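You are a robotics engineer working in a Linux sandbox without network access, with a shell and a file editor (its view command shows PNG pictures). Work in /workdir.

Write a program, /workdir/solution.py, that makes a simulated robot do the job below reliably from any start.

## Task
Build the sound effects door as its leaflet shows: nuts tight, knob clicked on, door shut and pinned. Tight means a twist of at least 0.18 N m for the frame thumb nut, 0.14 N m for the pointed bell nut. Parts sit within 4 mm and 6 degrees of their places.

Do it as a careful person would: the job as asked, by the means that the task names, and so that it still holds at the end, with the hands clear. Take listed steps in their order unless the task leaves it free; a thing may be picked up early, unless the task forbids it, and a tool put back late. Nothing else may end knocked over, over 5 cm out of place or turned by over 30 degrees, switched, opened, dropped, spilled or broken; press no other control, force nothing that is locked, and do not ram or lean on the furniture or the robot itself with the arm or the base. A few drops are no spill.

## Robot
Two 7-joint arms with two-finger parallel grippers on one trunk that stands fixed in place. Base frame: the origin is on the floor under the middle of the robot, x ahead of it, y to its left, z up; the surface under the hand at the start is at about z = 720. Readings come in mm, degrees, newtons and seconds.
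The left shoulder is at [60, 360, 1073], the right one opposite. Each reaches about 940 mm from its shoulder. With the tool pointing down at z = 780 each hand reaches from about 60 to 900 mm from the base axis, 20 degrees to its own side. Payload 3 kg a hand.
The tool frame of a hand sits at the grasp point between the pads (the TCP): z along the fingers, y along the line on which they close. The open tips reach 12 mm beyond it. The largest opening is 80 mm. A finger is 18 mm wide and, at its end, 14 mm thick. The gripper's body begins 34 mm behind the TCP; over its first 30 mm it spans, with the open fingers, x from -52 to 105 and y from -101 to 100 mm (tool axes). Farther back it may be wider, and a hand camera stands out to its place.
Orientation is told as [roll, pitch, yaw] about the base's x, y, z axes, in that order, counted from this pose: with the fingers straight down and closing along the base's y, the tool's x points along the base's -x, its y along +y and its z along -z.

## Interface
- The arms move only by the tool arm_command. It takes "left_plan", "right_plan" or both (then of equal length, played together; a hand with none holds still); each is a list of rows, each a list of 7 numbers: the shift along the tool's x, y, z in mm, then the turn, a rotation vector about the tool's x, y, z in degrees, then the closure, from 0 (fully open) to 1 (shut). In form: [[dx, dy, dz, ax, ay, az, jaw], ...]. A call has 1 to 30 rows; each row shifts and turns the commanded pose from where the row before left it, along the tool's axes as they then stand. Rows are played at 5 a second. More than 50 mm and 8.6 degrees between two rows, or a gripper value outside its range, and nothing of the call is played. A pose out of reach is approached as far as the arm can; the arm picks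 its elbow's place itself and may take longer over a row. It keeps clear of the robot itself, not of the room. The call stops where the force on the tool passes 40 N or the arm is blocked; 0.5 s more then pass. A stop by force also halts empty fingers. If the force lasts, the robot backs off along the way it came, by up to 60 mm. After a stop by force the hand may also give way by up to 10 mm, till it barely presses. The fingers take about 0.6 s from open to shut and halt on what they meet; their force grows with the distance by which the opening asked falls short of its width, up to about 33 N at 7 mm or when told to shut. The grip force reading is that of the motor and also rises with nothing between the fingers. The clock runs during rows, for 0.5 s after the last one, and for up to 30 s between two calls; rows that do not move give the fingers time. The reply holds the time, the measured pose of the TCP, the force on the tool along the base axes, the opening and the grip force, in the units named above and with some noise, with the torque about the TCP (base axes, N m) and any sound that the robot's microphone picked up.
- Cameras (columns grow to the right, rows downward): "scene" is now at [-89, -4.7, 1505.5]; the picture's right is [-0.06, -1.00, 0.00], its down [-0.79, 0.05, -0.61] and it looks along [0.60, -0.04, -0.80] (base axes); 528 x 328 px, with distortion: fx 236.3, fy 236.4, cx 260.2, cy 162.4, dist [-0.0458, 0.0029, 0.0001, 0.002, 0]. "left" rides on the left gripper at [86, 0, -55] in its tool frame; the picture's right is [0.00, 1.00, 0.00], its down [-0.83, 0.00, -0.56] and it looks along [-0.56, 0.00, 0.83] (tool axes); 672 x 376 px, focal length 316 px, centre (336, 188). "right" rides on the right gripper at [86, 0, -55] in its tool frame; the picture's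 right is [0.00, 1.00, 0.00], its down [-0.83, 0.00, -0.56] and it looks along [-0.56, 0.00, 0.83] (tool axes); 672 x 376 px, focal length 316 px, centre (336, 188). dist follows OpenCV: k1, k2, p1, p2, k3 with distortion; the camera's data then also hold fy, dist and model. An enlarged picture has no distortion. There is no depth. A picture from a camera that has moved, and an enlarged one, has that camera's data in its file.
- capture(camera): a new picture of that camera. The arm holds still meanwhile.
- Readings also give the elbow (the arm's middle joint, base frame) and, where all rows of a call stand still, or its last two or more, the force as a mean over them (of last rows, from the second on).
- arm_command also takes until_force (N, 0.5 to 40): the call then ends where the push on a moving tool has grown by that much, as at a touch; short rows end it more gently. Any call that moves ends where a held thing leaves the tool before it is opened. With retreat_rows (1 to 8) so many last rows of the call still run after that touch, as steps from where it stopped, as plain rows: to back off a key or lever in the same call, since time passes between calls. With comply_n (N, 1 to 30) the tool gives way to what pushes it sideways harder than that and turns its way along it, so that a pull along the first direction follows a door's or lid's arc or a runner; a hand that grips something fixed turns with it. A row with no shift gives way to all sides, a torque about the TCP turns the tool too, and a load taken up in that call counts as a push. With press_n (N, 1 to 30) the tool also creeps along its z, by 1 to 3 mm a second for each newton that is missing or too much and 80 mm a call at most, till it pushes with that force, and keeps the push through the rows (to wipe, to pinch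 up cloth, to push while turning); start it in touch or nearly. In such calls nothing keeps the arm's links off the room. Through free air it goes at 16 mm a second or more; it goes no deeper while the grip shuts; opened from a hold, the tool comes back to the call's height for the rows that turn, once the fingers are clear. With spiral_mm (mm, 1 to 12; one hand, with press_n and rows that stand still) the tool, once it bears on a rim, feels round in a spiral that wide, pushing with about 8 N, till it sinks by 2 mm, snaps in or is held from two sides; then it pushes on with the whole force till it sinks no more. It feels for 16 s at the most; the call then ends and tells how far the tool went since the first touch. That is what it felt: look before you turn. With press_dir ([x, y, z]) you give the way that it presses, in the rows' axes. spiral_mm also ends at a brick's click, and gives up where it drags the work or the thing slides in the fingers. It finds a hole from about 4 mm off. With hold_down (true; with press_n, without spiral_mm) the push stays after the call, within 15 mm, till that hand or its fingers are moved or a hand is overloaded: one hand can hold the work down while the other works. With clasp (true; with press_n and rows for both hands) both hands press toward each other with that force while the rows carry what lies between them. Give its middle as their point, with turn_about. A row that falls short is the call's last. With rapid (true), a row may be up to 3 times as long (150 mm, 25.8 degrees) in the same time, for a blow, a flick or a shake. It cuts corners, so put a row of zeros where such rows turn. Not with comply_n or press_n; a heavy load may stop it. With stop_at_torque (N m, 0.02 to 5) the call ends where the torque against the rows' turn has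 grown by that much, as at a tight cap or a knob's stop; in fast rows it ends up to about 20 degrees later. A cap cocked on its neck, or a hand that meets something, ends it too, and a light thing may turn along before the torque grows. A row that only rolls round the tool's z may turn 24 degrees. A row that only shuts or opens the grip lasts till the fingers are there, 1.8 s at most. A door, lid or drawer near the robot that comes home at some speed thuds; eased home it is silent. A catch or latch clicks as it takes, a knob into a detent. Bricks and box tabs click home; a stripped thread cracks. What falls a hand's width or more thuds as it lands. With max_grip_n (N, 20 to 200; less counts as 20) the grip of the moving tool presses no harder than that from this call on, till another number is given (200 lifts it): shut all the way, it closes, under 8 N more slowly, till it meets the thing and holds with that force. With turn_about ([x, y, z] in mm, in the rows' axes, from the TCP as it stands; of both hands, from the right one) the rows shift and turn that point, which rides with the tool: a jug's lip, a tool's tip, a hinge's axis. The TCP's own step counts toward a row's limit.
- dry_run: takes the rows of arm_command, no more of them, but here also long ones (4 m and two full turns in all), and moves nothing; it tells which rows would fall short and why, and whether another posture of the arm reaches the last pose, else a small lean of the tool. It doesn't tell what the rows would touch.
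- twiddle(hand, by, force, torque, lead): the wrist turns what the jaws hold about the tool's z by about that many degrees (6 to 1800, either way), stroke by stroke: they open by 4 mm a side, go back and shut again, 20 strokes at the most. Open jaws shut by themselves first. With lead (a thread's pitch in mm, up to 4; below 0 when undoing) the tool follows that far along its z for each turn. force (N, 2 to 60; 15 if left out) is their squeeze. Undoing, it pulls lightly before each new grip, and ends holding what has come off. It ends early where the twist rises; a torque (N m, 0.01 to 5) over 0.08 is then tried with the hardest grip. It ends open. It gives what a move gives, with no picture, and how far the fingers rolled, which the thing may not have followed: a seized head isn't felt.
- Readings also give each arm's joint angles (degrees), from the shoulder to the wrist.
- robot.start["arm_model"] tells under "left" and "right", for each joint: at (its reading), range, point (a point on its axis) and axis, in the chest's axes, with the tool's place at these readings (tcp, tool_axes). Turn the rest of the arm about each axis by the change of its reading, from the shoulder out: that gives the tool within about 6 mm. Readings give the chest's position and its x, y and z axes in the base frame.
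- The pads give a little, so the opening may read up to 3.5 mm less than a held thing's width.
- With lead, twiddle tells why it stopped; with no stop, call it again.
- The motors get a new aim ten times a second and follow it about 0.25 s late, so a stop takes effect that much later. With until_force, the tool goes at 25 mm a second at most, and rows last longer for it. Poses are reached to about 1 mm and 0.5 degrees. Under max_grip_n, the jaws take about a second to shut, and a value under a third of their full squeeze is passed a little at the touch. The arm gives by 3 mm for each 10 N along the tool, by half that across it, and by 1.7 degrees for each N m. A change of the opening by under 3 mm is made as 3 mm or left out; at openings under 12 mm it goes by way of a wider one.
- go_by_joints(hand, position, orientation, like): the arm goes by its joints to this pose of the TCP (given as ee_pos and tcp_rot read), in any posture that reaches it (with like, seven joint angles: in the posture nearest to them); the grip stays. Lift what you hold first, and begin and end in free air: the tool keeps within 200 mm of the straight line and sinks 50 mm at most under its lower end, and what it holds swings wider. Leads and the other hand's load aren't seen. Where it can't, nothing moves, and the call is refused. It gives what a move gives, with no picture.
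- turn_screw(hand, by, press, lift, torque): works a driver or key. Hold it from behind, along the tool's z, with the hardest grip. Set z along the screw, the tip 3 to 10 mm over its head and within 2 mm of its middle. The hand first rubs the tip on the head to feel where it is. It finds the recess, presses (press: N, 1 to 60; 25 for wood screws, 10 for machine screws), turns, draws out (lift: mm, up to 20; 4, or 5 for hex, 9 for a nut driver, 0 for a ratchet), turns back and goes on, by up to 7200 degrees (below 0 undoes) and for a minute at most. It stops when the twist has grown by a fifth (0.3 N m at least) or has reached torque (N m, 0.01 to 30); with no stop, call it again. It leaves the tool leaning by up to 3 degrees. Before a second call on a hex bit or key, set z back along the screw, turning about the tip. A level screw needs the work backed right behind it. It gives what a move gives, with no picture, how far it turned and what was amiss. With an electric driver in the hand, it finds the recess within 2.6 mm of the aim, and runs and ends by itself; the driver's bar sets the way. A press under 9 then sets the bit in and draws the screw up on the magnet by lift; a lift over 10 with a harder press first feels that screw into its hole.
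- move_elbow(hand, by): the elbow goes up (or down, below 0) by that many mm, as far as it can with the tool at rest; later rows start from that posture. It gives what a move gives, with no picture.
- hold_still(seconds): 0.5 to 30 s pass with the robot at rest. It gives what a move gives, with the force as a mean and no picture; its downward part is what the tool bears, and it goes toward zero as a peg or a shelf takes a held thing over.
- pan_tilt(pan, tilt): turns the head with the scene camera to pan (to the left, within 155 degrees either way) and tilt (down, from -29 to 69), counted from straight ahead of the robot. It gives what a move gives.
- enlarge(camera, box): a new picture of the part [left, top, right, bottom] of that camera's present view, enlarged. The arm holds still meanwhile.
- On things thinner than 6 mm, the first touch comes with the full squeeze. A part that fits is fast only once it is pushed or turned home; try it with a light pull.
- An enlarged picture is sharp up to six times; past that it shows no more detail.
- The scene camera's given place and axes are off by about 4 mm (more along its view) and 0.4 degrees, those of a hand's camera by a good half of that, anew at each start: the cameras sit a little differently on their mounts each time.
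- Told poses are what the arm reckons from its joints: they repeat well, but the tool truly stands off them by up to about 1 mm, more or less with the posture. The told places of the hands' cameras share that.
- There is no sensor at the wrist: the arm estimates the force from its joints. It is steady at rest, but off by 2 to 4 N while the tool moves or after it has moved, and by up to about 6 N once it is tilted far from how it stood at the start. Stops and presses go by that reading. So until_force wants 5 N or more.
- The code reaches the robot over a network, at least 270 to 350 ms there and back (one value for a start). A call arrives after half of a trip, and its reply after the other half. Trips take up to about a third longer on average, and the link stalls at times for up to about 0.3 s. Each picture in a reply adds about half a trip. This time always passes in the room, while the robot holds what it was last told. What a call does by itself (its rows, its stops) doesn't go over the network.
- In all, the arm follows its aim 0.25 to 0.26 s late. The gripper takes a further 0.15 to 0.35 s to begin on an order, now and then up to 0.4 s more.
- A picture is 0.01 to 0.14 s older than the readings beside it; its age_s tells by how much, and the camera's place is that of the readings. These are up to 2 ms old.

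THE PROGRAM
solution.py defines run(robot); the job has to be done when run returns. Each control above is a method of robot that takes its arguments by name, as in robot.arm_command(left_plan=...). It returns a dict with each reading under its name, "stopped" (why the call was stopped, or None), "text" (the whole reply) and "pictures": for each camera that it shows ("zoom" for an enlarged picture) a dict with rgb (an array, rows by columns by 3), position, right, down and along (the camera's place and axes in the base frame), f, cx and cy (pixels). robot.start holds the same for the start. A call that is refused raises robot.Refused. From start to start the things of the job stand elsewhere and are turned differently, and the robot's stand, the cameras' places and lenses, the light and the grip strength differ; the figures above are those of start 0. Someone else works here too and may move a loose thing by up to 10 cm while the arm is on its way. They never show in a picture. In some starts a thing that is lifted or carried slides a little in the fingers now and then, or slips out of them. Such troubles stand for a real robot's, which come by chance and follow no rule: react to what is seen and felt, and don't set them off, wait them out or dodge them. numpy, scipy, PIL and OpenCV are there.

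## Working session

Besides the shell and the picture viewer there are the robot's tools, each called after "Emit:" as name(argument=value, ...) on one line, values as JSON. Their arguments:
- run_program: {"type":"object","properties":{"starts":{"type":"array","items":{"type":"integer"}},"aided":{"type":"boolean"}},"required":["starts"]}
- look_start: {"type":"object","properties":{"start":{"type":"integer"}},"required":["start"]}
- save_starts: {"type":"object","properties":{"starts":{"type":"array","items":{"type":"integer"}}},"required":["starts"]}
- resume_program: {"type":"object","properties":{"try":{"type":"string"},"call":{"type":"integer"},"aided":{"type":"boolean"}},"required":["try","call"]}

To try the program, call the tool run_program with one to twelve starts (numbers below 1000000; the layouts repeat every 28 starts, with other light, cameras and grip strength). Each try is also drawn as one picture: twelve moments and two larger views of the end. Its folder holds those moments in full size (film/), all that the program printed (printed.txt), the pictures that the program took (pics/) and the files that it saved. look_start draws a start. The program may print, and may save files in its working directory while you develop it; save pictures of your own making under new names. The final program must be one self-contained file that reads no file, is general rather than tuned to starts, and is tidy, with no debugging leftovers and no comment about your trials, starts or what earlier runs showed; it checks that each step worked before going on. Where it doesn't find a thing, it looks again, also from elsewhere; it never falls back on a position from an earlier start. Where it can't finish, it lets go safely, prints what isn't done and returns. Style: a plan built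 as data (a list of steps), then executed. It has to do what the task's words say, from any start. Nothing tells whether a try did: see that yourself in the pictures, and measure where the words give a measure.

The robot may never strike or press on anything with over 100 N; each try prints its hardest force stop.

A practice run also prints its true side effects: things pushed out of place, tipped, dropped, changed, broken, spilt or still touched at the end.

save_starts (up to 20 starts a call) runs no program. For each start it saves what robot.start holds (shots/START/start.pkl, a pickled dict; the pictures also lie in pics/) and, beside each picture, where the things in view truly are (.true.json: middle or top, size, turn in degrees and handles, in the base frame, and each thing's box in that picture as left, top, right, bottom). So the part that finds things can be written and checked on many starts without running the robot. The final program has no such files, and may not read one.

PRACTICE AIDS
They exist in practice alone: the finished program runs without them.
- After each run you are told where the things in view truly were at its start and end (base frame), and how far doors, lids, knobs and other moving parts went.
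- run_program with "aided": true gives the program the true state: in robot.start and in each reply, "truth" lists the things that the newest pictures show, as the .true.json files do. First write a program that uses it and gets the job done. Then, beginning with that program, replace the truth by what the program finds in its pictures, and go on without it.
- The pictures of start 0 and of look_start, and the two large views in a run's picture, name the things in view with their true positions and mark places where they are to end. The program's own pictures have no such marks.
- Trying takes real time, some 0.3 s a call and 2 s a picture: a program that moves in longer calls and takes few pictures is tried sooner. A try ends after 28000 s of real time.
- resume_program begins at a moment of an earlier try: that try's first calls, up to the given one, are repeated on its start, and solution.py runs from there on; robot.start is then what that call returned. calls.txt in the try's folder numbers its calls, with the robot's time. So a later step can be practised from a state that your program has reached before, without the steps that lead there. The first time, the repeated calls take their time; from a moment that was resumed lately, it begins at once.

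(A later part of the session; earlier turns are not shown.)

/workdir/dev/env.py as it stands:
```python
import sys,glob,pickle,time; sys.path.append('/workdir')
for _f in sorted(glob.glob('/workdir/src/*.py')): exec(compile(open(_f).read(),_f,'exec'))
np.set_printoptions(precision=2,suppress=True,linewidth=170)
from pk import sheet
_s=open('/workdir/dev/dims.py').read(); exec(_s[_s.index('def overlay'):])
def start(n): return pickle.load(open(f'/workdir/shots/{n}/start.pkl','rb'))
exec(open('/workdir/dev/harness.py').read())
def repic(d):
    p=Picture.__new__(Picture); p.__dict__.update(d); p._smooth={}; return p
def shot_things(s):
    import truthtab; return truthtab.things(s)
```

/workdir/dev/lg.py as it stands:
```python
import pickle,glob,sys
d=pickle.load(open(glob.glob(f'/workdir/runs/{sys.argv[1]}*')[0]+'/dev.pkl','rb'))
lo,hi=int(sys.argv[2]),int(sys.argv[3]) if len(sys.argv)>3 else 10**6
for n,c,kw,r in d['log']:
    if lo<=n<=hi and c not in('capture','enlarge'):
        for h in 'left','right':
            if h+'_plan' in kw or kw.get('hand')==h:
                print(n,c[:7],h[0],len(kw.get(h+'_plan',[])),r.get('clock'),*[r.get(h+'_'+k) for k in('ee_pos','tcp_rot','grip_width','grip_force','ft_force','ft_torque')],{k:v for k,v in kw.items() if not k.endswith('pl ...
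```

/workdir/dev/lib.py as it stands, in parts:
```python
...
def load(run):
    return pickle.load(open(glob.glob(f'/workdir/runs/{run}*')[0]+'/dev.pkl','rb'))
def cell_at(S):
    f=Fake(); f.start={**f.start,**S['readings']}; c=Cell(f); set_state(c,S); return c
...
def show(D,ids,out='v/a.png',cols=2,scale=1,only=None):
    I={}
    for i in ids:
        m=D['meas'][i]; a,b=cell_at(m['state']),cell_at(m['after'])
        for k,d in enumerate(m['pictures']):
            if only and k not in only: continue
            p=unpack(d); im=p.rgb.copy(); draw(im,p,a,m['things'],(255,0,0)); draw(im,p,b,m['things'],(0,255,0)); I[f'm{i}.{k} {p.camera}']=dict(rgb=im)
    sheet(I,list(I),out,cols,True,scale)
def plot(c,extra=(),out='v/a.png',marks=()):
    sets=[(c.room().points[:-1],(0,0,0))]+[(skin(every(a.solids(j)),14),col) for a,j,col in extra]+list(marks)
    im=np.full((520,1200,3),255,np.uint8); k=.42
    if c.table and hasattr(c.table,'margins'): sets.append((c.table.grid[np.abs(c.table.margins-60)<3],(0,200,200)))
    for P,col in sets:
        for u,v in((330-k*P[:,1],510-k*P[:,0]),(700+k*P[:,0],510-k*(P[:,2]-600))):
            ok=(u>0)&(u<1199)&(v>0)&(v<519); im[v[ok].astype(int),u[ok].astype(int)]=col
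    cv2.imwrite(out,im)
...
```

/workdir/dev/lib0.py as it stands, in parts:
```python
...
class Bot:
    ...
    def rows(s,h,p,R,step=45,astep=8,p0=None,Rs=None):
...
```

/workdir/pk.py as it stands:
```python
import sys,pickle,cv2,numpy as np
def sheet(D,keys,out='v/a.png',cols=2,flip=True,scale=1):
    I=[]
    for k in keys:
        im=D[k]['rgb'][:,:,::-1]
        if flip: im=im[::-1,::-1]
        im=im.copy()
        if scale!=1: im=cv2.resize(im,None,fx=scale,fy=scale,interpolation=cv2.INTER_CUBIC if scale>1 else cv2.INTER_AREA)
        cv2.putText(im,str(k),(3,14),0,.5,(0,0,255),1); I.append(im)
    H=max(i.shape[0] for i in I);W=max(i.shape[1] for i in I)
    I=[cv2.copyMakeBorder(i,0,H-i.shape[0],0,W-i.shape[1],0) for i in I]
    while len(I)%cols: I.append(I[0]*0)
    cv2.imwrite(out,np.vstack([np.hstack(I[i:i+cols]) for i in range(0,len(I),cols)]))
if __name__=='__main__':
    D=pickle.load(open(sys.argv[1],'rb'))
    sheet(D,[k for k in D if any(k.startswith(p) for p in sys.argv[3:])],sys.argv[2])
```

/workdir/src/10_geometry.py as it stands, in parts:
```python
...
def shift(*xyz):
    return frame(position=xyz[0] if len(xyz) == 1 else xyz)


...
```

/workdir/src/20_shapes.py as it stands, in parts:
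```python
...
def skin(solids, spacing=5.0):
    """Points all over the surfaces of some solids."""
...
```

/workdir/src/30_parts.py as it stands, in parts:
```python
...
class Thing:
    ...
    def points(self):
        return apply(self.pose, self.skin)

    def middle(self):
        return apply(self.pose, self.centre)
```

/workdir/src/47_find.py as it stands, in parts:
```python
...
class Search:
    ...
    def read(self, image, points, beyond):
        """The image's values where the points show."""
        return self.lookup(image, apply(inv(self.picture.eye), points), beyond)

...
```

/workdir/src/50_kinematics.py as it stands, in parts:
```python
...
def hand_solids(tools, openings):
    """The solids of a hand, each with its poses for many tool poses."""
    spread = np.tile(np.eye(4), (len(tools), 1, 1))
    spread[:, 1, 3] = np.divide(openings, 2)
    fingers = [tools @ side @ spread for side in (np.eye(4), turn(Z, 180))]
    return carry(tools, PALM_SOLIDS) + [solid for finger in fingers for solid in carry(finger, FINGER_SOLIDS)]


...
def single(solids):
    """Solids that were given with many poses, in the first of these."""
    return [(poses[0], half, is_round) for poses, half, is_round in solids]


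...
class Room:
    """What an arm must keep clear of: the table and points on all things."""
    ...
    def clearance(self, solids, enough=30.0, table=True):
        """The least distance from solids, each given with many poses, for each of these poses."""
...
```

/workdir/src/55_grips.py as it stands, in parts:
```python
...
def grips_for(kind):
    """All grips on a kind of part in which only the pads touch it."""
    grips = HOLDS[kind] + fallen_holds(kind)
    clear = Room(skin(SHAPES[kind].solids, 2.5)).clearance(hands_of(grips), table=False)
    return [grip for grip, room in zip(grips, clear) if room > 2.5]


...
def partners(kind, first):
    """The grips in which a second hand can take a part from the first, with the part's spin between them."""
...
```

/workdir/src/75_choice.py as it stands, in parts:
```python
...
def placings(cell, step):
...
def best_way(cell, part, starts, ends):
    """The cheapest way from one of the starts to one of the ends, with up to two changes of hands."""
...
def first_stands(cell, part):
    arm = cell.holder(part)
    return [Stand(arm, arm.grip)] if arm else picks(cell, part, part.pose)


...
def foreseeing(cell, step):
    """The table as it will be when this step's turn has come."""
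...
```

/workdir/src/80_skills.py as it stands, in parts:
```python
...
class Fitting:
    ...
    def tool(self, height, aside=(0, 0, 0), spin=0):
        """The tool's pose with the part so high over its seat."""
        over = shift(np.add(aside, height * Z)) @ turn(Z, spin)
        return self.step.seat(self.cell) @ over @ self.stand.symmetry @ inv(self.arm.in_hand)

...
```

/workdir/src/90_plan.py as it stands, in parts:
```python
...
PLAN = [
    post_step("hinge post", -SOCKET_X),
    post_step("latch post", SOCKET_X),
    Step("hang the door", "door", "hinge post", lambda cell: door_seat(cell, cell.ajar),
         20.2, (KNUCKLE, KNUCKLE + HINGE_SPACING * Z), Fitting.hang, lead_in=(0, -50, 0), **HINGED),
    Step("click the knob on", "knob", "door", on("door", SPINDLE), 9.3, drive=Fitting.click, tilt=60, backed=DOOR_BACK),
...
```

View /workdir/v/a.png

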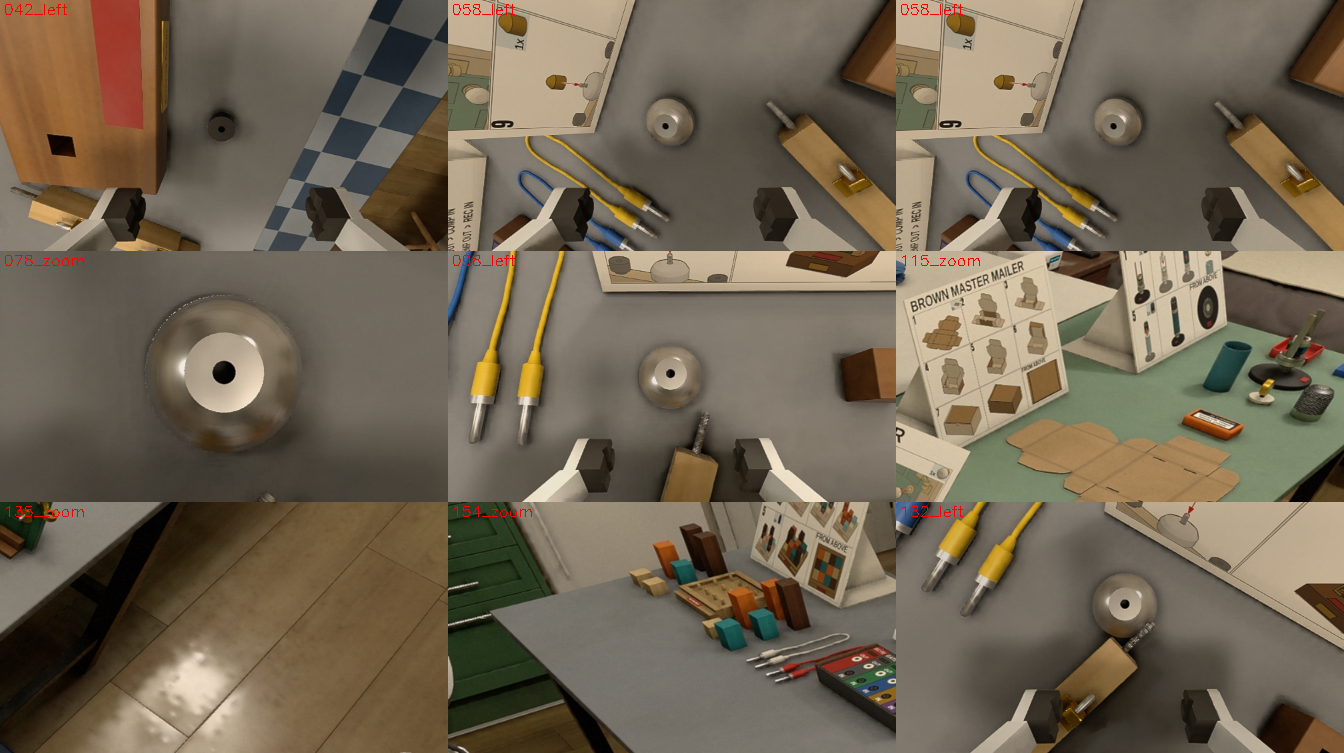

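```bash
cd /workdir && python3 dev/lg.py 029_start22 272 285 | cut -c1-200; python3 dev/lg.py 029_start22 302 313 | cut -c1-200;  sed -n 163,226p runs/029_start22/log.txt | cut -c1-230; python3 - <<'E'
exec(open('/workdir/dev/lib.py').read())
D=load('029_start22'); show(D,[17,18,21,22],cols=4,scale=.6)
E
```

```text
272 arm_com r 14 668.0 [430.8, -4.6, 890.4] [-37.9, -42.3, 150.6] 22.4 33.7 [0.2, -1.4, 1.5] [-0.14, -0.31, -0.18] 
273 go_by_j r 0 671.1 [429.8, -5.3, 889.5] [-38.2, -42.2, 151.4] 22.4 34.1 [-1.0, -0.9, 1.4] [-0.24, -0.36, -0.28] 
276 arm_com l 2 674.2 [328.2, 517.3, 1100.1] [0.0, -0.1, 0.1] 30.4 0.0 [-0.8, -0.6, -1.6] [0.16, 0.0, 0.01] 
277 arm_com l 30 681.1 [444.8, 99.5, 934.3] [62.9, 26.8, 158.5] 30.4 0.1 [1.9, -1.0, -3.9] [-0.32, 0.41, -0.31] 
278 arm_com l 4 682.7 [439.7, 74.8, 918.4] [67.6, 16.2, 165.8] 30.4 0.0 [0.8, -0.4, -3.6] [-0.11, 0.52, -0.13] 
281 arm_com l 4 685.4 [435.2, 28.1, 899.7] [67.6, 16.3, 166.2] 30.4 0.1 [0.8, 0.1, -3.9] [-0.35, 0.45, -0.02] 
282 arm_com l 7 687.6 [431.1, 5.3, 890.9] [67.4, 15.8, 166.2] 30.4 0.1 [1.2, -0.3, -4.2] [-0.42, 0.39, -0.15] {'until_force': 7}
283 arm_com l 2 693.6 [431.2, 5.6, 890.9] [67.4, 15.8, 166.2] 25.1 33.7 [1.3, -0.2, -4.5] [-0.42, 0.39, -0.14] 
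284 arm_com l 2 695.3 [431.2, 5.6, 890.9] [67.4, 15.8, 166.2] 30.0 0.0 [1.2, -0.2, -4.2] [-0.41, 0.4, -0.15] 
285 arm_com l 8 697.7 [441.2, 74.3, 917.9] [67.4, 15.8, 166.3] 30.0 0.1 [0.0, -2.4, -5.3] [-0.45, 0.18, -0.22] 
302 arm_com r 30 736.1 [431.2, -4.9, 889.0] [-38.3, -42.3, 151.0] 22.4 34.0 [-1.0, -1.3, 2.3] [-0.37, -0.37, -0.2] 
305 arm_com l 30 744.1 [435.5, 104.3, 936.3] [64.2, 33.0, 163.7] 30.0 0.0 [2.1, 0.1, -5.3] [-0.55, 0.46, -0.24] 
306 arm_com l 5 745.9 [428.8, 76.6, 915.2] [69.7, 19.3, 173.7] 30.0 0.1 [0.4, -0.1, -5.3] [-0.42, 0.44, -0.25] 
309 arm_com l 4 748.6 [434.0, 29.5, 895.9] [70.0, 18.4, 173.0] 30.0 0.1 [0.4, 1.1, -3.8] [-0.09, 0.33, -0.1] 
310 arm_com l 7 750.9 [434.2, 5.1, 888.4] [69.6, 18.7, 172.8] 30.0 0.1 [0.8, 0.4, -4.9] [-0.47, 0.48, -0.12] {'until_force': 7}
311 arm_com l 2 756.9 [433.5, 4.7, 889.5] [69.6, 19.0, 172.8] 25.1 34.6 [-0.1, -1.4, -1.3] [-0.31, 0.25, -0.2] 
312 arm_com l 2 758.7 [433.6, 5.9, 888.3] [69.7, 18.5, 172.8] 30.0 0.1 [0.0, -0.2, -4.3] [-0.28, 0.26, -0.1] 
313 arm_com l 8 761.1 [434.2, 76.5, 913.0] [69.7, 18.6, 172.8] 30.0 0.0 [0.4, -1.8, -4.9] [-0.25, 0.29, -0.24] 
== shut door call 564 t=1313 cpu=332
== fit pin call 564 t=1313 cpu=335
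  fetch pin r90>l40 2.7
  [570] m55 r2 pin 0.97 
  [576] m56 r2 pin* 0.96 
  [580] m57 r2 pin* 0.95 [0.6 -0.4 0.9 -1.5 0.5 0.5] 
  [584] m58 l2 pin* 0.92 [0.7 0.2 -1.8 -1.1 0.8 0.4] 
  [586] arm_command left F=[0.7, 1.0, -7.5] z=890.8 w=22.4 stopped=
[589] Trouble with the step 'pin the door': the left hand has not got the pin.
== recover 589 call 589 t=1379 cpu=339
  [592] m59 r2 pin* 0.97 
  [604] m60 s1 plinth 0.93 
  fetch pin r90>l40 2.2
  [607] m61 r2 pin* 0.98 
  [610] m62 l2 pin* 0.89 [-0.4 0.2 -1.1 -0.0 -0.0 0.0] 
  [612] arm_command left F=[0.0, 1.3, -5.8] z=887.7 w=22.4 stopped=
  [618] m63 l2 pin* 0.99 [1.2 -0.1 -1.0 -0.4 -2.5 -0.4] 
  [624] m64 l2 pin* 0.84 
  [634] m65 l6 pin* 0.84 
  height 19.5
  [644] m66 l4 pin 0.90 
  seat error [-0.4 -0.1 0.2 -0.8 0.2 -90.0] [583.0, 58.0, 858.0] yaw -132.0 tilt 1
== fit lintel call 646 t=1504 cpu=365
  fetch lintel l0 0.4
  [650] m67 l1 lintel 1.00 
  [655] m68 l1 lintel* 0.98 
  [662] m69 l2 lintel* 0.93 
  [676] m70 l8 lintel* 0.95 
  [678] arm_command left F=[-1.4, 0.1, 5.2] z=940.7 w=27.7 stopped=
  height 0.1
  [686] m71 l6 lintel 0.96 
  seat error [-0.2 -0.2 0.0 -0.3 0.0 0.3] [645.0, 94.0, 952.0] yaw 53.0 tilt 0
== fit first nut call 688 t=1601 cpu=376
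  fetch first nut l0 0.5
  [692] m72 l2 first nut 0.96 
  [698] m73 l2 first nut* 0.81 
  [702] m74 l2 first nut* 0.84 [1.1 -0.0 -0.6 0.1 0.5 -0.0] | knob 0.00 | pin 0.00 
  [709] m75 l4 first nut* 0.85 | knob 0.00 | pin 0.00 
  height 6.1
  [715] twiddle left F=[-0.9, 0.3, -1.5] z=959.1 w=38.4 stopped= fingers rolled: 1080.0 strokes: 7
  [716] twiddle left F=[-0.6, 0.8, -2.3] z=956.9 w=38.4 stopped= fingers rolled: 1010.0 strokes: 7
  [717] twiddle left F=[-1.0, -0.2, -2.4] z=957.0 w=38.8 stopped=the twist at the wrist rose to the torque asked for fingers rolled: 108.0 strokes: 3
  [722] m76 l3 first nut 0.88 [-2.0 0.3 -1.6 -0.4 -0.8 1.1] | latch post 0.64 [-0.9 -0.8 -0.9 0.2 -0.1 2.0] | door 0.68 [-1.1 1.0 0.8 0.5 0.7 0.2] 
[722] Trouble with the step 'tighten a thumb nut on the hinge post': the first nut is not home.
== recover 722 call 722 t=1818 cpu=383
  [733] m77 s1 plinth 0.98 | door 0.81 [0.4 -1.6 0.0 -1.0 -1.5 -0.6] 
  [737] m78 l2 first nut 0.88 [1.3 -2.0 0.7 0.3 0.8 0.3] | latch post 0.00 | knob 0.00 | pin 0.00 [-0.4 1.0 -0.7 -0.2 0.5 0.4] 
  [739] twiddle left F=[-0.8, 0.6, -2.3] z=959.7 w=39.5 stopped=the twist at the wrist rose to the torque asked for fingers rolled: 22.0 strokes: 2
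  [745] m79 l2 first nut 0.98 | pin 0.20 [-0.0 -0.6 -0.7 -1.0 0.3 0.2] 
  seat error [0.0 0.0 0.2 0.5 -0.3 180.0] [572.0, 214.0, 727.0] yaw 130.0 tilt 0 [688.0, 150.0, 950.0] yaw 64.0 tilt 0
== fit second nut call 745 t=1869 cpu=390
  fetch second nut l0 0.4
  [749] m80 l2 second nut 0.97 
  [755] m81 l2 second nut* 0.72 
  [760] m82 l2 second nut* 0.89 
  [766] m83 l4 second nut* 0.91 
  [768] arm_command left F=[-1.2, 1.1, -2.4] z=964.2 w=25.1 stopped=stopped in row 7 (left hand): the force on the tool changed by as much as was asked; the commanded pose now li
  height 6.5
  [773] twiddle left F=[-1.4, -0.2, -2.2] z=963.4 w=39.5 stopped= fingers rolled: 1080.0 strokes: 7
  [774] twiddle left F=[-1.5, -0.2, -2.8] z=961.7 w=40.3 stopped= fingers rolled: 1020.0 strokes: 7
  [775] twiddle left F=[0.8, -0.2, -1.4] z=961.8 w=39.5 stopped=the twist at the wrist rose to the torque asked for fingers rolled: 64.0 strokes: 3
  [780] m84 l3 second nut 0.96 [-1.2 -0.2 -0.6 0.1 -0.3 -0.3] | hinge post 0.00 | knob 0.00 [-0.2 0.0 -1.3 0.6 -0.6 -0.1] | pin 0.00 [-1.8 0.4 -0.0 0.0 0.1 0.8] | first nut 0.00 
  seat error [-0.1 -0.1 0.2 -0.1 -0.0 -0.0] [603.0, 39.0, 951.0] yaw -155.0 tilt 0 [688.0, 149.0, 950.0] yaw 65.0 tilt 0
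== fit dome call 780 t=2087 cpu=401
```

View /workdir/v/a.png

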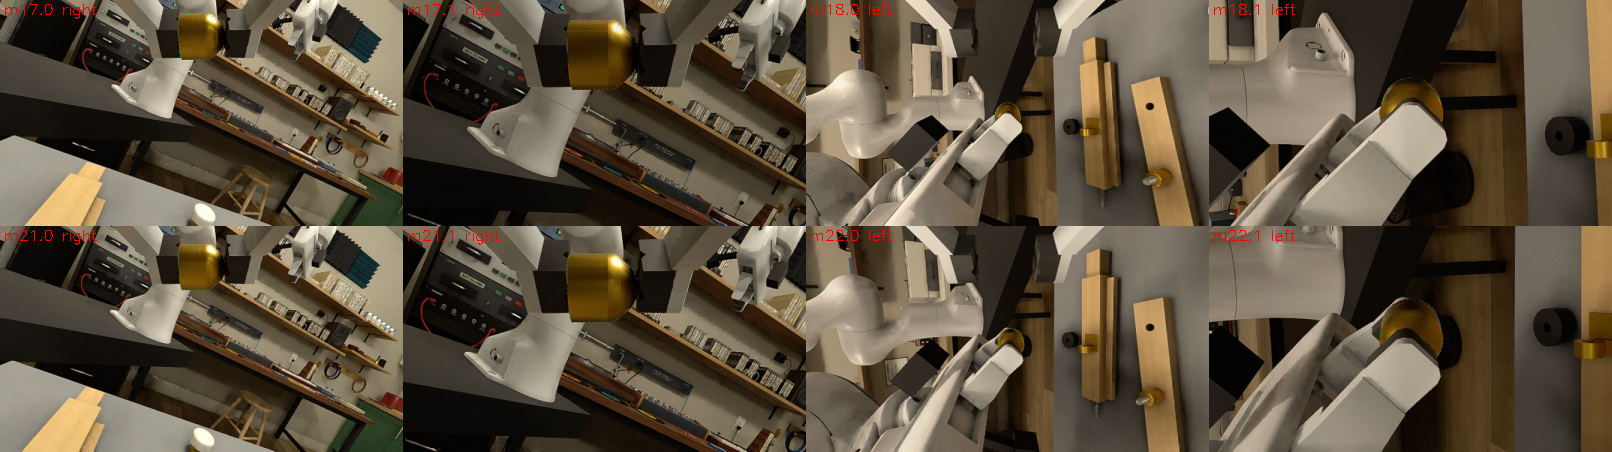

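```bash
cd /workdir && python3 dev/lg.py 029_start22 585 589 | cut -c1-200; python3 dev/lg.py 029_start22 611 617 | cut -c1-200; cat dev/env.py | head -20; python3 - <<'E'
exec(open('/workdir/dev/lib.py').read())
def H(grips,spin,back,slack):
    tools = spin @ np.array([g.tool for g in grips]) @ shift(0, 0, -back)
    return hand_solids(tools,[g.width+slack for g in grips])
for kind in ('pin','bell nut','thumb nut','knob','dome','lintel','hinge post','latch post'):
    G=grips_for(kind); tot=0; cnt=np.zeros(5,int); rows=[]
    for g in G:
        P=partners(kind,g)
        if not P: continue
        room=Room(skin([s for b,sl in((0,0),(0,9),(40,9)) for s in single(H([g],np.eye(4),b,sl))],3.0))
        for q,spin in P.items():
            c=min(room.clearance(H([q],spin,b,sl),8,False)[0] for b,sl in((0,0),(0,9),(40,9)))
            cnt+=c>np.array([-9,1,2,3,4]); rows.append((g,q,c))
    print(kind,cnt)
    if kind=='pin':
        for g,q,c in rows:
            if q.fits and q.tilt<91 and abs(q.tool[2,1])<.5 and g.tool[1,1]>=0 and q.tool[1,1]>0 and g.fits: print('  ',f'{g.tilt:.0f}/{g.width}>{q.tilt:.0f}/{q.width}:{c:.1f}',end='')
        print()
E
```

```text
585 arm_com l 4 1366.4 [432.1, 36.8, 892.8] [-56.6, 78.9, 26.3] 22.4 0.2 [0.3, 0.5, -6.6] [-0.64, 0.6, -0.06] 
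586 arm_com l 7 1368.6 [427.7, 12.0, 890.8] [-53.0, 79.2, 29.8] 22.4 0.1 [0.7, 1.0, -7.5] [-0.6, 0.54, -0.07] {'until_force': 7}
587 arm_com l 2 1374.7 [428.0, 12.2, 890.7] [-53.2, 79.2, 30.2] 18.6 33.6 [2.3, 0.5, -7.6] [-0.63, 0.46, 0.02] 
588 arm_com l 2 1376.4 [427.8, 12.1, 890.6] [-53.3, 79.1, 29.9] 22.4 0.0 [0.5, 0.2, -7.4] [-0.61, 0.51, -0.01] 
589 arm_com l 8 1378.8 [436.2, 86.6, 899.2] [-53.2, 79.1, 30.0] 22.4 0.0 [-0.9, -1.1, -6.2] [-0.58, 0.22, -0.18] 
611 arm_com l 4 1416.5 [434.7, 35.2, 891.8] [-59.7, 79.4, 23.4] 22.4 0.1 [0.4, 1.2, -6.5] [-0.55, 0.5, -0.35] 
612 arm_com l 7 1418.7 [431.8, 12.3, 887.7] [-56.1, 79.6, 26.9] 22.4 0.0 [0.0, 1.3, -5.8] [-0.41, 0.49, -0.12] {'until_force': 7}
613 arm_com l 2 1420.7 [433.0, 12.6, 887.6] [-56.4, 79.6, 26.6] 12.9 34.0 [3.0, 0.8, -5.9] [-0.45, 0.43, -0.12] 
614 arm_com r 2 1422.2 [431.0, -13.6, 889.7] [43.4, 3.5, 5.5] 50.9 0.3 [-3.4, -1.4, 3.1] [-0.14, -0.3, -0.19] 
615 arm_com r 8 1424.6 [439.6, -64.4, 944.5] [43.3, 3.5, 5.4] 50.9 0.0 [-0.7, 1.0, 1.3] [-0.08, -0.12, -0.24] 
616 arm_com r 21 1429.7 [330.3, -518.9, 1100.2] [0.1, 0.2, -0.2] 50.9 0.0 [-0.8, 0.6, -1.1] [-0.17, 0.23, -0.14] 
import sys,glob,pickle,time; sys.path.append('/workdir')
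for _f in sorted(glob.glob('/workdir/src/*.py')): exec(compile(open(_f).read(),_f,'exec'))
np.set_printoptions(precision=2,suppress=True,linewidth=170)
from pk import sheet
_s=open('/workdir/dev/dims.py').read(); exec(_s[_s.index('def overlay'):])
def start(n): return pickle.load(open(f'/workdir/shots/{n}/start.pkl','rb'))
exec(open('/workdir/dev/harness.py').read())
def repic(d):
    p=Picture.__new__(Picture); p.__dict__.update(d); p._smooth={}; return p
def shot_things(s):
    import truthtab; return truthtab.things(s)
pin [406 294 254  94  90]
   115/13.5>65/5.6:7.0   130/13.5>65/5.6:4.8   65/5.6>65/13.5:3.8   90/42.0>65/5.6:2.5   90/42.0>90/5.6:5.2   90/42.0>65/5.6:2.5   90/42.0>90/5.6:5.2   90/42.0>40/13.5:0.4   90/42.0>50/13.5:0.4   90/42.0>65/13.5:0.4   90/42.0>65/5.6:2.5   90/42.0>90/5.6:5.2   90/42.0>40/13.5:0.4   90/42.0>50/13.5:0.4   90/42.0>65/13.5:0.4   90/42.0>65/5.6:2.5   90/42.0>90/5.6:5.2   90/42.0>40/13.5:0.4   90/42.0>50/13.5:0.4   90/42.0>65/13.5:0.4   90/42.0>65/5.6:2.5   90/42.0>90/5.6:5.2   90/42.0>40/13.5:0.4   90/42.0>50/13.5:0.4   90/42.0>65/13.5:0.4   90/42.0>65/5.6:2.5   90/42.0>90/5.6:5.2   90/42.0>40/13.5:2.0   90/42.0>50/13.5:2.0   90/42.0>65/13.5:1.1   90/42.0>65/5.6:2.4   90/42.0>90/5.6:5.2   90/42.0>40/13.5:2.0   90/42.0>50/13.5:2.0   90/42.0>65/13.5:1.1   90/42.0>65/5.6:2.4   90/42.0>90/5.6:5.2   90/42.0>40/13.5:2.0   90/42.0>50/13.5:2.0   90/42.0>65/13.5:1.1   90/42.0>65/5.6:2.4   90/42.0>90/5.6:5.2   90/42.0>40/13.5:2.0   90/42.0>50/13.5:2.0   90/42.0>65/13.5:1.1   90/42.0>65/5.6:2.4   90/42.0>90/5.6:4.4
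bell nut [654 258  30   0   0]
thumb nut [778 642 500 444 264]
knob [1775 1581 1432 1184  990]
dome [260 260 260 260 260]
lintel [2852 2852 2852 2852 2844]
hinge post [1588 1588 1588 1588 1588]
latch post [1798 1798 1798 1798 1794]
```

```bash
cd /workdir && cut -c1-200 runs/029_start19/log.txt | grep -v "^  \[[0-9]*\] m[0-9]* .*\* " | head -100
```

```text
  [12] f0 scene plinth 0.96/0.80 [662.7 119.1 740.3] [660.0, 119.0, 740.0] yaw -130.0 tilt 0
  [12] f1 scene door 0.89/0.52 [600.1 -138.9 805.7] [590.0, -134.0, 806.0] yaw -132.0 tilt 90
  [12] f2 scene hinge post 0.98/0.55 [804.8 214.0 737.1] [810.0, 209.0, 741.0] yaw -138.0 tilt 90
  [12] f3 scene latch post 0.92/0.51 [446.9 -34.3 735.1] [452.0, -36.0, 745.0] yaw -126.0 tilt 90
  [12] f4 scene lintel 0.97/0.47 [530.9 25.5 733.0] [532.0, 26.0, 746.0] yaw -48.0 tilt 0
  [12] f5 scene leaflet 0.62/0.50 [993.6 -65.0 843.5] 
  [12] f6 scene pin block 0.97/0.00 [822.5 80.4 734.9] 
  [12] f7 scene first nut 0.97/0.96 [536.2 213.9 727.6] [537.0, 214.0, 727.0] yaw 38.0 tilt 0 [693.0, 305.0, 727.0] yaw -150.0 tilt 0
  [12] f8 scene second nut 0.96/0.68 [692.0 304.2 727.6] [537.0, 214.0, 727.0] yaw 38.0 tilt 0 [693.0, 305.0, 727.0] yaw -150.0 tilt 0
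  [12] f9 scene bell nut 0.86/0.63 [735.6 -56.0 731.2] [737.0, -55.0, 731.0] yaw 114.0 tilt 0
  [12] f10 scene pin 0.97/0.55 [695.9 -14.2 726.5] [702.0, -11.0, 727.0] yaw -71.0 tilt 90
  [12] f11 scene knob 0.95/0.43 [926.0 263.5 737.4] [927.0, 265.0, 733.0] yaw -109.0 tilt 0
  [12] f12 scene dome 0.82/0.20 [770.5 36.6 729.5] [772.0, 37.0, 729.0] yaw -127.0 tilt 0
  [14] f13 left plinth 0.99/0.78 [659.9 118.8 741.0] [660.0, 119.0, 740.0] yaw -130.0 tilt 0
  [31] f14 left first nut 0.98/0.00 [536.4 215.5 727.8] [537.0, 214.0, 727.0] yaw 38.0 tilt 0 [693.0, 305.0, 727.0] yaw -150.0 tilt 0
  [33] f15 left second nut 0.99/0.00 [692.1 305.8 727.7] [537.0, 214.0, 727.0] yaw 38.0 tilt 0 [693.0, 305.0, 727.0] yaw -150.0 tilt 0
  [37] f16 right bell nut 0.90/0.00 [737.2 -54.7 731.2] [737.0, -55.0, 731.0] yaw 114.0 tilt 0
  [39] f17 right pin 0.88/0.62 [696.5 -13.2 726.4] [702.0, -11.0, 727.0] yaw -71.0 tilt 90
  [43] f18 left knob 1.00/0.00 [927.9 264.8 737.5] [927.0, 265.0, 733.0] yaw -109.0 tilt 0
  [45] f19 left dome 0.96/0.00 [771.1 38.1 729.4] [772.0, 37.0, 729.0] yaw -127.0 tilt 0
lenses [1.3 0.4 0.4 0.2 -0.1 -0.1] [-2.3 1.0 -2.7 -0.2 -0.1 0.3] [-0.7 -4.3 -9.3 -0.3 0.1 -0.2] clutter 2268
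  fetch knob l35 1.3
  [61] m0 l2 knob 0.95 [0.6 -0.3 -0.0 -0.0 -0.0 2.3] 
  [73] arm_command left F=[0.7, -3.1, -1.2] z=744.0 w=25.4 stopped=stopped in row 9 (left hand): the force on the tool changed by as much as was asked; the commanded pose now li
  [77] m3 l2 knob 0.99 [-0.9 0.1 0.0 0.0 -0.0 -2.3] 
  fetch dome r14 1.0
  [84] m4 r2 dome 0.95 
  [86] arm_command right F=[-0.5, 0.0, -0.6] z=752.4 w=59.1 stopped=stopped in row 5 (right hand): the force on the tool changed by as much as was asked; the commanded pose now l
[87] Trouble with the step 'put the dome on': the right hand has not got the dome.
== recover 87 call 87 t=263 cpu=85
  [99] m5 s1 plinth 0.96 
  fetch dome r14 1.2
  [103] m6 r2 dome 0.20 UNSEEN
[103] Trouble with the step 'put the dome on': the dome is not where it was.
== recover 103 call 103 t=292 cpu=90
  [115] m7 s1 plinth 0.97 
  [125] f20 scene dome 0.86/0.70 [755.0 11.4 729.9] [755.0, 12.0, 729.0] yaw -126.0 tilt 0
  [129] f21 left dome 0.96/0.86 [754.8 13.3 730.0] [755.0, 12.0, 729.0] yaw -126.0 tilt 0
  [132] f22 left dome 0.95/0.95 [753.3 12.9 722.1] [755.0, 12.0, 729.0] yaw -126.0 tilt 0
  [133] x0 EXAMINE dome 0.96 rest [754.8 13.1 729.5] up [-0.  0.  1.] | rival 0.70 rest [754.9 13.1 728.8] up [ 0.  0. -1.] | true [755.0, 12.0, 729.0] yaw -126.0 tilt 0 4s
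  [139] m8 r2 pin 0.92 [-0.0 2.3 0.2 1.2 -0.0 0.0] 
  fetch bell nut r14 1.4
  [143] m9 r2 bell nut 0.95 [1.0 0.4 0.0 -0.0 -0.0 -0.0] 
  [154] arm_command right F=[0.9, 2.2, -1.3] z=736.4 w=21.1 stopped=stopped in row 9 (right hand): the force on the tool changed by as much as was asked; the commanded pose now l
  [158] m12 r2 bell nut 0.90 
== fit hinge post call 158 t=397 cpu=107
  fetch hinge post l90@75>r105@150>l70@76 2.8
  [162] m13 l1 hinge post 0.92 [-1.1 -0.6 -0.3 -0.1 0.1 -0.0] 
  [209] arm_command left F=[2.1, -0.4, 6.2] z=836.9 w=28.1 stopped=
  height 0.4
  [215] m23 l4 hinge post 0.95 
  seat error [-0.2 -0.0 0.2 0.0 0.1 0.2] [713.0, 166.0, 842.0] yaw -130.0 tilt 0
== fit latch post call 217 t=538 cpu=113
  fetch latch post l90@45>r45@153 1.3
  [221] m24 l1 latch post 0.96 [-2.6 -0.5 -1.3 -0.0 0.1 0.0] 
  [228] REFUSED go_by_joints: it found no way there; nothing moved
[228] Trouble with the step 'stand the latch post in its socket': go_by_joints was refused: it found no way there; nothing moved.
== recover 228 call 228 t=565 cpu=115
  [242] m27 s1 plinth 0.95 [0.4 1.0 0.4 0.1 -0.1 0.2] 
  fetch latch post l90@45>r45@153 1.2
  [272] arm_command right F=[1.1, 1.9, 4.8] z=913.5 w=37.0 stopped=
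  height 0.2
  [278] m33 r4 latch post 0.95 
  seat error [0.3 0.2 0.3 -0.0 -0.2 -0.4] [622.0, 65.0, 842.0] yaw -130.0 tilt 0
== fit door call 279 t=672 cpu=121
  fetch door r15@149 0.2
  [282] m34 r1 door 0.89 [-0.3 -2.1 0.1 0.1 0.1 0.3] 
  height 0.1
  [315] m38 r6 door 0.89 
  seat error [-0.9 2.4 -0.1 -0.2 0.2 2.3] [656.0, 118.0, 841.0] yaw -130.0 tilt 90
== fit knob call 316 t=738 cpu=127
  fetch knob l25 1.9
  [323] m39 l2 knob 0.98 [0.1 -0.4 -0.0 -0.0 -0.0 3.3] 
  height 1.8
  [353] arm_command left F=[-16.9, 9.7, 5.3] z=822.1 w=25.1 stopped= heard: snap
  [361] m43 l4 knob 0.97 
  seat error [-0.0 -0.2 0.4 0.1 0.1 120.2] [630.0, 104.0, 820.0] yaw 50.0 tilt 90
== shut door call 363 t=839 cpu=135
== fit pin call 363 t=839 cpu=135
[363] Trouble with the step 'pin the door': no hand reaches the pin.
== recover 363 call 363 t=839 cpu=138
  [375] m44 s1 plinth 0.97 [1.6 0.6 0.5 0.0 -0.0 0.1] | door 0.87 [1.8 0.4 1.4 -0.1 -0.4 -0.1] 
[375] Trouble with the step 'pin the door': no hand reaches the pin.
== recover 375 call 375 t=852 cpu=143
  [385] m45 s1 plinth 0.98 
[385] Trouble with the step 'pin the door': no hand reaches the pin.
== recover 385 call 385 t=864 cpu=150
  [395] m46 s1 plinth 0.97 
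[395] Trouble with the step 'pin the door': no hand reaches the pin.
== recover 395 call 395 t=876 cpu=153
  [405] m47 s1 plinth 0.96 
[405] Trouble with the step 'pin the door': no hand reaches the pin.
== recover 405 call 405 t=886 cpu=158
  [415] m48 s1 plinth 0.95 
[415] Trouble with the step 'pin the door': no hand reaches the pin.
== recover 415 call 415 t=897 cpu=164
  [425] m49 s1 plinth 0.96 
[425] Trouble with the step 'pin the door': no hand reaches the pin.
== recover 425 call 425 t=908 cpu=168
  [435] m50 s1 plinth 0.95 
```

```bash
cd /workdir && python3 - <<'E'
exec(open('/workdir/dev/lib.py').read())
D=load('029_start19'); print([k for k in D['states']][:30])
step=PLAN[5]
for k in ('bring pin','fit hinge post','fit knob','fit pin'):
    c=cell_at(D['states'][k]); part=c['pin']; print(k,part.handy,part.middle(),c.ajar)
    with foreseeing(c,step):
        P=first_stands(c,part); E=placings(c,step); w=best_way(c,part,P,E)
        print(' picks',[(s.arm.side[0],round(s.grip.tilt),s.grip.width,round(s.cost,1)) for s in sorted(P,key=lambda s:s.cost)[:8]]); print(' ends',[(s.arm.side[0],round(s.grip.tilt),s.grip.width,round(s.cost,1)) for s in sorted(E,key=lambda s:s.cost)[:8]],w.cost)
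    print(' now',[(s.arm.side[0],round(s.grip.tilt),s.grip.width,round(s.cost,1)) for s in sorted(first_stands(c,part),key=lambda s:s.cost)[:8]])
plot(c,marks=[(c['pin'].points(),Rd)])
E
```

```text
['bring hinge post', 'bring latch post', 'bring door', 'bring knob', 'bring pin', 'bring lintel', 'bring first nut', 'bring second nut', 'bring dome', 'recover 87', 'recover 103', 'bring bell nut', 'fit hinge post', 'fit latch post', 'recover 228', 'fit door', 'fit knob', 'shut door', 'fit pin', 'recover 363', 'recover 375', 'recover 385', 'recover 395', 'recover 405', 'recover 415', 'recover 425', 'end']
bring pin False [697.27 -14.53 726.7 ] 2
 picks [('r', 90, 42.0, np.float64(1.0)), ('r', 90, 42.0, np.float64(1.0))]
 ends [('r', 40, 13.5, np.float64(0.3)), ('r', 50, 13.5, np.float64(0.4)), ('r', 65, 13.5, np.float64(0.4)), ('l', 40, 13.5, np.float64(0.5)), ('r', 90, 13.5, np.float64(0.6)), ('l', 40, 13.5, np.float64(0.6)), ('r', 10, 13.5, np.float64(0.6)), ('l', 50, 13.5, np.float64(0.7))] 2.5199276899752263
 now [('l', 90, 13.5, np.float64(0.3)), ('l', 90, 13.5, np.float64(0.4)), ('l', 90, 5.6, np.float64(0.6)), ('l', 90, 5.6, np.float64(0.7)), ('l', 90, 42.0, np.float64(0.9)), ('l', 90, 42.0, np.float64(0.9)), ('r', 90, 42.0, np.float64(0.9)), ('r', 90, 42.0, np.float64(0.9))]
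fit hinge post True [696.54 -12.92 726.7 ] 2
 picks []
 ends [('r', 40, 13.5, np.float64(0.3)), ('r', 50, 13.5, np.float64(0.4)), ('r', 65, 13.5, np.float64(0.4)), ('l', 40, 13.5, np.float64(0.5)), ('r', 90, 13.5, np.float64(0.6)), ('l', 40, 13.5, np.float64(0.6)), ('r', 10, 13.5, np.float64(0.6)), ('l', 50, 13.5, np.float64(0.7))] inf
 now [('l', 90, 13.5, np.float64(0.3)), ('l', 90, 13.5, np.float64(0.4)), ('l', 90, 5.6, np.float64(0.6)), ('l', 90, 5.6, np.float64(0.7)), ('r', 90, 5.6, np.float64(0.9)), ('r', 90, 5.6, np.float64(1.0))]
fit knob True [696.54 -12.92 726.7 ] 2
 picks []
 ends [('r', 40, 13.5, np.float64(0.3)), ('r', 50, 13.5, np.float64(0.4)), ('r', 65, 13.5, np.float64(0.4)), ('l', 40, 13.5, np.float64(0.5)), ('r', 90, 13.5, np.float64(0.5)), ('r', 10, 13.5, np.float64(0.6)), ('l', 50, 13.5, np.float64(0.7)), ('l', 50, 13.5, np.float64(0.8))] inf
 now []
fit pin True [696.54 -12.92 726.7 ] 2
 picks []
 ends [('r', 40, 13.5, np.float64(0.4)), ('r', 50, 13.5, np.float64(0.4)), ('r', 65, 13.5, np.float64(0.5)), ('r', 90, 13.5, np.float64(0.6)), ('l', 40, 13.5, np.float64(0.6)), ('l', 50, 13.5, np.float64(0.9)), ('l', 40, 13.5, np.float64(0.9)), ('l', 50, 13.5, np.float64(0.9))] inf
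 now []
```

View /workdir/v/a.png

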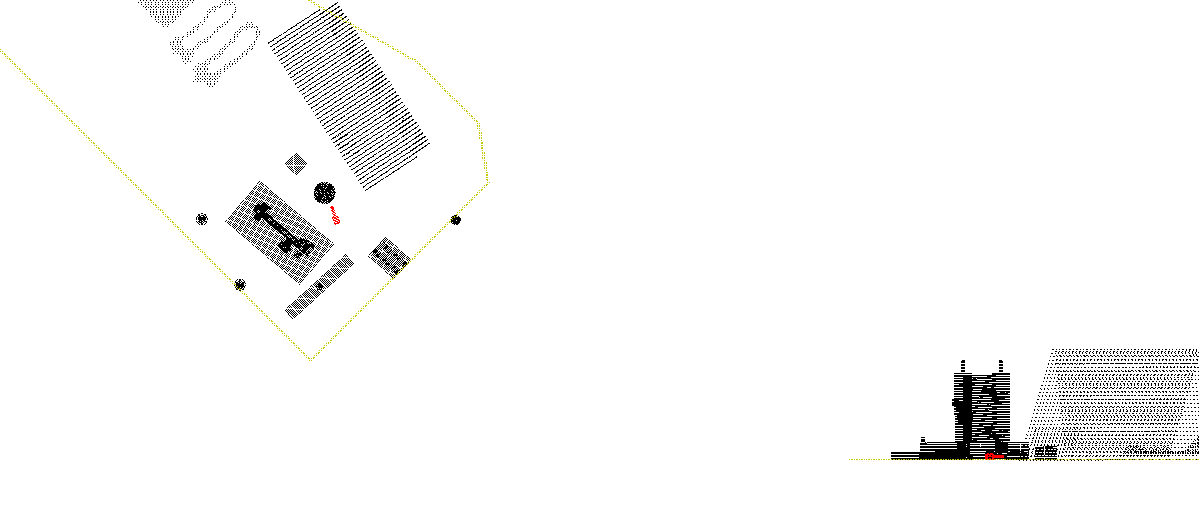

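```bash
cd /workdir && cut -c1-210 runs/029_start14/log.txt | sed -n '/== fit pin/,/== fit lintel/p;/== fit dome/,$p'; echo; cut -c1-210 runs/029_start25/log.txt | sed -n '/== fit pin/,/== fit second/p' | grep -v "\] f[0-9]"
```

```text
== fit pin call 331 t=786 cpu=169
  fetch pin r90 1.7
  [337] m38 r2 pin 0.94 [0.1 0.9 0.1 1.1 -0.0 0.0] 
  [343] m39 r2 pin* 0.93 [0.3 -0.0 0.3 0.0 -1.3 0.3] 
  [348] m40 r2 pin* 0.93 | plinth 1.00 [-1.8 -3.7 -0.4 -0.0 0.0 0.2] | latch post 0.51 [-2.0 -3.6 -1.4 1.0 0.9 -3.4] | door 0.91 [-1.7 -3.3 -1.2 0.2 0.2 0.2] 
  [354] m41 r4 pin* 0.79 
  [356] arm_command right F=[0.5, 1.7, 4.8] z=891.4 w=12.9 stopped=
  height 20.1
  [364] m42 r4 pin 0.80 [-0.8 -0.2 -0.6 1.2 1.3 -0.1] 
  seat error [0.2 0.8 0.0 2.0 -0.1 -90.0] [582.0, 93.0, 858.0] yaw 151.0 tilt 1
== fit lintel call 365 t=862 cpu=183
== fit dome call 475 t=1414 cpu=231
  fetch dome l0 0.2
  [480] m58 l2 dome 0.90 
  [486] m59 l2 dome* 0.69 [-1.7 -2.0 2.4 -0.6 0.1 0.0] 
  [490] m60 l2 dome* 0.91 [1.1 -0.4 -0.9 0.4 0.1 0.1] | plinth 0.82 [-0.2 4.6 1.5 0.3 -0.0 -0.7] | door 0.74 [-0.5 4.3 1.5 0.6 -0.7 -0.9] | knob 0.52 [1.9 -0.4 3.7 -0.7 -0.8 0.7] | second nut 0.61 [5.7 -2.1 -1.
  [496] m61 l4 dome* 0.62 [1.9 -0.1 -1.4 -0.1 0.1 0.0] | door 0.95 [-1.0 0.0 -2.2 -0.4 0.4 -0.5] | knob 0.56 [-1.3 2.0 0.6 -0.2 0.5 -0.4] | second nut 0.31 [-0.0 0.9 -6.3 -1.7 0.7 0.6] 
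  height 0.1
  [504] m62 l4 dome 0.94 [1.0 -0.4 -0.4 0.2 0.1 -0.0] | latch post 0.59 [0.3 -0.0 2.4 0.4 -1.4 -0.8] | door 0.95 [0.2 1.6 2.1 0.5 -0.6 1.3] | knob 0.52 [1.5 -1.6 -0.4 0.7 -1.6 0.6] | second nut 0.59 [3.7 -3.1 1
  seat error [-0.4 0.2 -0.2 -0.1 0.0 -180.0] [637.0, 141.0, 957.0] yaw -177.0 tilt 0
== fit bell nut call 505 t=1498 cpu=253
  fetch bell nut l0 0.6
  [509] m63 l2 bell nut 0.83 [0.3 -1.5 -0.1 0.0 -0.0 -0.0] 
  [515] m64 l2 bell nut* 0.71 [-3.4 -1.5 5.4 1.0 -0.5 -0.1] 
  [519] m65 l2 bell nut* 0.84 [3.0 -0.4 -2.4 0.6 -0.5 0.2] | plinth 0.99 [4.4 0.3 -0.6 -0.0 0.1 0.1] | latch post 0.53 [4.4 0.3 -1.7 0.1 -0.9 -0.1] | door 0.86 [4.5 0.2 -1.1 -0.4 0.3 0.2] | knob 0.50 [-3.7 -2.5
  [525] m66 l4 bell nut* 0.87 [-0.2 -0.4 -0.3 -0.6 1.3 0.0] | latch post 0.48 | knob 0.44 [-0.9 0.4 0.1 1.2 -0.2 -0.3] | second nut 0.44 [0.5 1.0 -0.5 -0.9 0.1 -0.1] 
  [527] arm_command left F=[2.3, 0.2, 1.5] z=988.2 w=21.1 stopped=stopped in row 7 (left hand): the force on the tool changed by as much as was asked; the commanded pose now li
  height 5.7
  [531] twiddle left F=[2.7, 1.3, 0.3] z=983.3 w=34.3 stopped= fingers rolled: 1080.0 strokes: 7
  [532] twiddle left F=[2.1, 0.2, 0.9] z=980.0 w=34.3 stopped= fingers rolled: 930.0 strokes: 6
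  [533] twiddle left F=[1.8, 1.9, 1.0] z=979.2 w=34.3 stopped=the twist at the wrist rose to the torque asked for fingers rolled: 135.0 strokes: 3
  [538] m67 l3 bell nut 0.56 [-0.4 -0.1 -4.1 2.1 4.9 -0.3] | plinth 1.00 [-2.5 -5.3 1.5 -0.1 0.1 -0.1] | latch post 0.56 [-2.3 -5.7 0.8 -3.6 0.8 0.6] | door 1.00 [-2.0 -6.0 3.4 0.1 0.1 -0.4] | lintel 0.32 [-1.8
[538] Trouble with the step 'tighten the bell nut': the bell nut is not home.
== recover 538 call 538 t=1707 cpu=266
  [550] m68 s1 plinth 0.97 [1.3 1.8 0.6 0.2 -0.2 -0.1] | door 0.80 [1.2 1.9 -0.1 -0.4 -0.7 0.2] | bell nut 0.68 [-1.3 3.0 3.1 -2.9 -2.6 0.3] 
  [554] m69 l2 bell nut 0.67 [4.4 -3.0 -4.1 0.4 -0.0 0.1] | plinth 1.00 [1.5 3.0 -1.2 -0.1 0.1 0.3] | door 0.73 [1.7 3.6 -2.6 -0.4 0.0 0.9] | second nut 0.52 [-4.0 2.1 4.9 -0.6 -0.1 1.2] 
  [556] twiddle left F=[2.2, 1.7, -1.2] z=979.0 w=33.9 stopped=the twist at the wrist rose to the torque asked for fingers rolled: 2.0 strokes: 2
  [562] m70 l2 bell nut 0.85 [-0.4 2.6 -2.0 1.2 0.0 0.0] | plinth 0.99 [-1.6 0.1 -0.7 -0.0 -0.0 -0.3] | door 0.83 [-2.0 -0.3 -0.9 0.8 0.6 -0.8] 
  seat error [-0.5 -0.3 -0.5 0.5 1.3 90.0] [637.0, 141.0, 978.0] yaw -73.0 tilt 0
[563] The door is built, shut and pinned.
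== end call 563 t=1773 cpu=273

== fit pin call 268 t=625 cpu=111
  fetch pin r65 0.6
  [273] m33 r2 pin 0.80 
  [279] m34 r2 pin* 0.86 [1.7 0.1 -1.8 -0.0 -0.8 0.1] 
  [283] m35 r2 pin* 0.74 [0.0 -0.1 0.7 0.2 -10.0 0.4] | door 0.86 [-0.0 0.4 1.7 -0.1 -0.1 0.1] 
  [292] m36 r6 pin* 0.78 [0.2 -0.1 -0.4 -0.2 5.0 -1.0] 
  [294] arm_command right F=[0.5, -0.3, -1.0] z=897.7 w=12.6 stopped=stopped in row 5 (right hand): the force on the tool changed by as much as was asked; the commanded pose now l
  height 25.5
[295] Trouble with the step 'pin the door': the pin does not go into the hasp.
== recover 295 call 295 t=693 cpu=128
  [298] m37 r2 pin* 0.94 [1.0 0.1 -1.2 0.0 5.9 0.3] 
  [312] m38 s1 plinth 1.00 [1.1 0.5 -0.8 0.0 0.2 -0.1] 
  fetch pin r65 0.5
  [317] m39 r2 pin* 0.96 
  [327] m40 r6 pin* 0.85 [-1.5 0.1 0.8 0.2 -3.6 0.5] 
  height 19.1
  [337] m41 r4 pin 0.91 [-0.4 -0.3 -1.7 -0.2 -0.5 0.0] 
  seat error [-0.4 -0.4 -0.2 -0.3 -0.5 -90.0] [599.0, 110.0, 858.0] yaw 72.0 tilt 1
== fit lintel call 338 t=776 cpu=139
  fetch lintel l0 0.4
  [343] m42 l1 lintel 0.98 
  [348] m43 l1 lintel* 0.96 
  [354] m44 l2 lintel* 0.97 | plinth 0.97 [0.1 -1.7 -0.4 -0.0 0.1 0.2] | door 0.86 [-0.1 -1.7 -0.5 -0.1 -0.0 0.2] 
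  [367] m45 l8 lintel* 0.94 
  [369] arm_command left F=[-0.6, 0.9, 6.1] z=939.9 w=27.6 stopped=
  height 0.1
  [377] m46 l6 lintel 0.92 
  seat error [-0.0 0.2 0.1 0.2 0.0 179.9] [661.0, 144.0, 952.0] yaw 52.0 tilt 0
== fit first nut call 378 t=878 cpu=153
  fetch first nut l0 0.8
  [382] m47 l2 first nut 0.94 
[387] Trouble with the step 'tighten a thumb nut on the hinge post': the left hand has not got the first nut.
== recover 387 call 387 t=896 cpu=155
  [398] m48 s1 plinth 1.00 
  fetch first nut l0 0.8
  [401] m49 l2 first nut 0.03 UNSEEN
[401] Trouble with the step 'tighten a thumb nut on the hinge post': the first nut is not where it was.
== recover 401 call 401 t=914 cpu=159
  [412] m50 s1 plinth 1.00 
  [430] x0 EXAMINE first nut 0.90 rest [470.1 210.9 727.6] up [-0.  0.  1.] | rival 0.59 rest [471.4 210.3 728.4] up [-0.  0. -1.] | true [471.0, 210.0, 727.0] yaw -60.0 tilt 0 [547.0, 356.0, 727.0] yaw -158.0 
  [434] m51 l2 bell nut 0.97 
  fetch first nut l0 0.5
  [438] m52 l2 first nut 0.90 
  [444] m53 l2 first nut* 0.73 [-0.2 -0.0 -0.4 -0.5 -1.0 0.0] 
  [449] m54 l2 first nut* 0.89 [0.2 -0.0 -0.1 0.6 1.4 0.0] | latch post 0.00 | knob 0.00 | pin 0.00 
  [456] m55 l4 first nut* 0.88 | latch post 0.00 | knob 0.00 | pin 0.00 
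  [458] arm_command left F=[0.1, 1.4, -0.2] z=964.9 w=24.1 stopped=stopped in row 7 (left hand): the force on the tool changed by as much as was asked; the commanded pose now li
  height 6.1
  [463] twiddle left F=[-0.7, 0.2, 0.1] z=963.3 w=38.5 stopped= fingers rolled: 1080.0 strokes: 7
  [464] twiddle left F=[0.8, -0.7, 0.7] z=960.9 w=38.5 stopped= fingers rolled: 1000.0 strokes: 7
  [465] twiddle left F=[-0.4, -0.4, 1.0] z=961.0 w=38.5 stopped=the twist at the wrist rose to the torque asked for fingers rolled: 108.0 strokes: 3
  [470] m56 l3 first nut 0.96 [3.0 0.3 0.2 0.2 1.1 1.0] | door 0.64 [-1.3 1.5 0.4 0.4 0.6 1.3] 
  seat error [-0.0 0.8 0.4 0.8 -0.9 -180.0] [704.0, 201.0, 950.0] yaw 31.0 tilt 0 [547.0, 356.0, 727.0] yaw -158.0 tilt 0
== fit second nut call 470 t=1192 cpu=183
```

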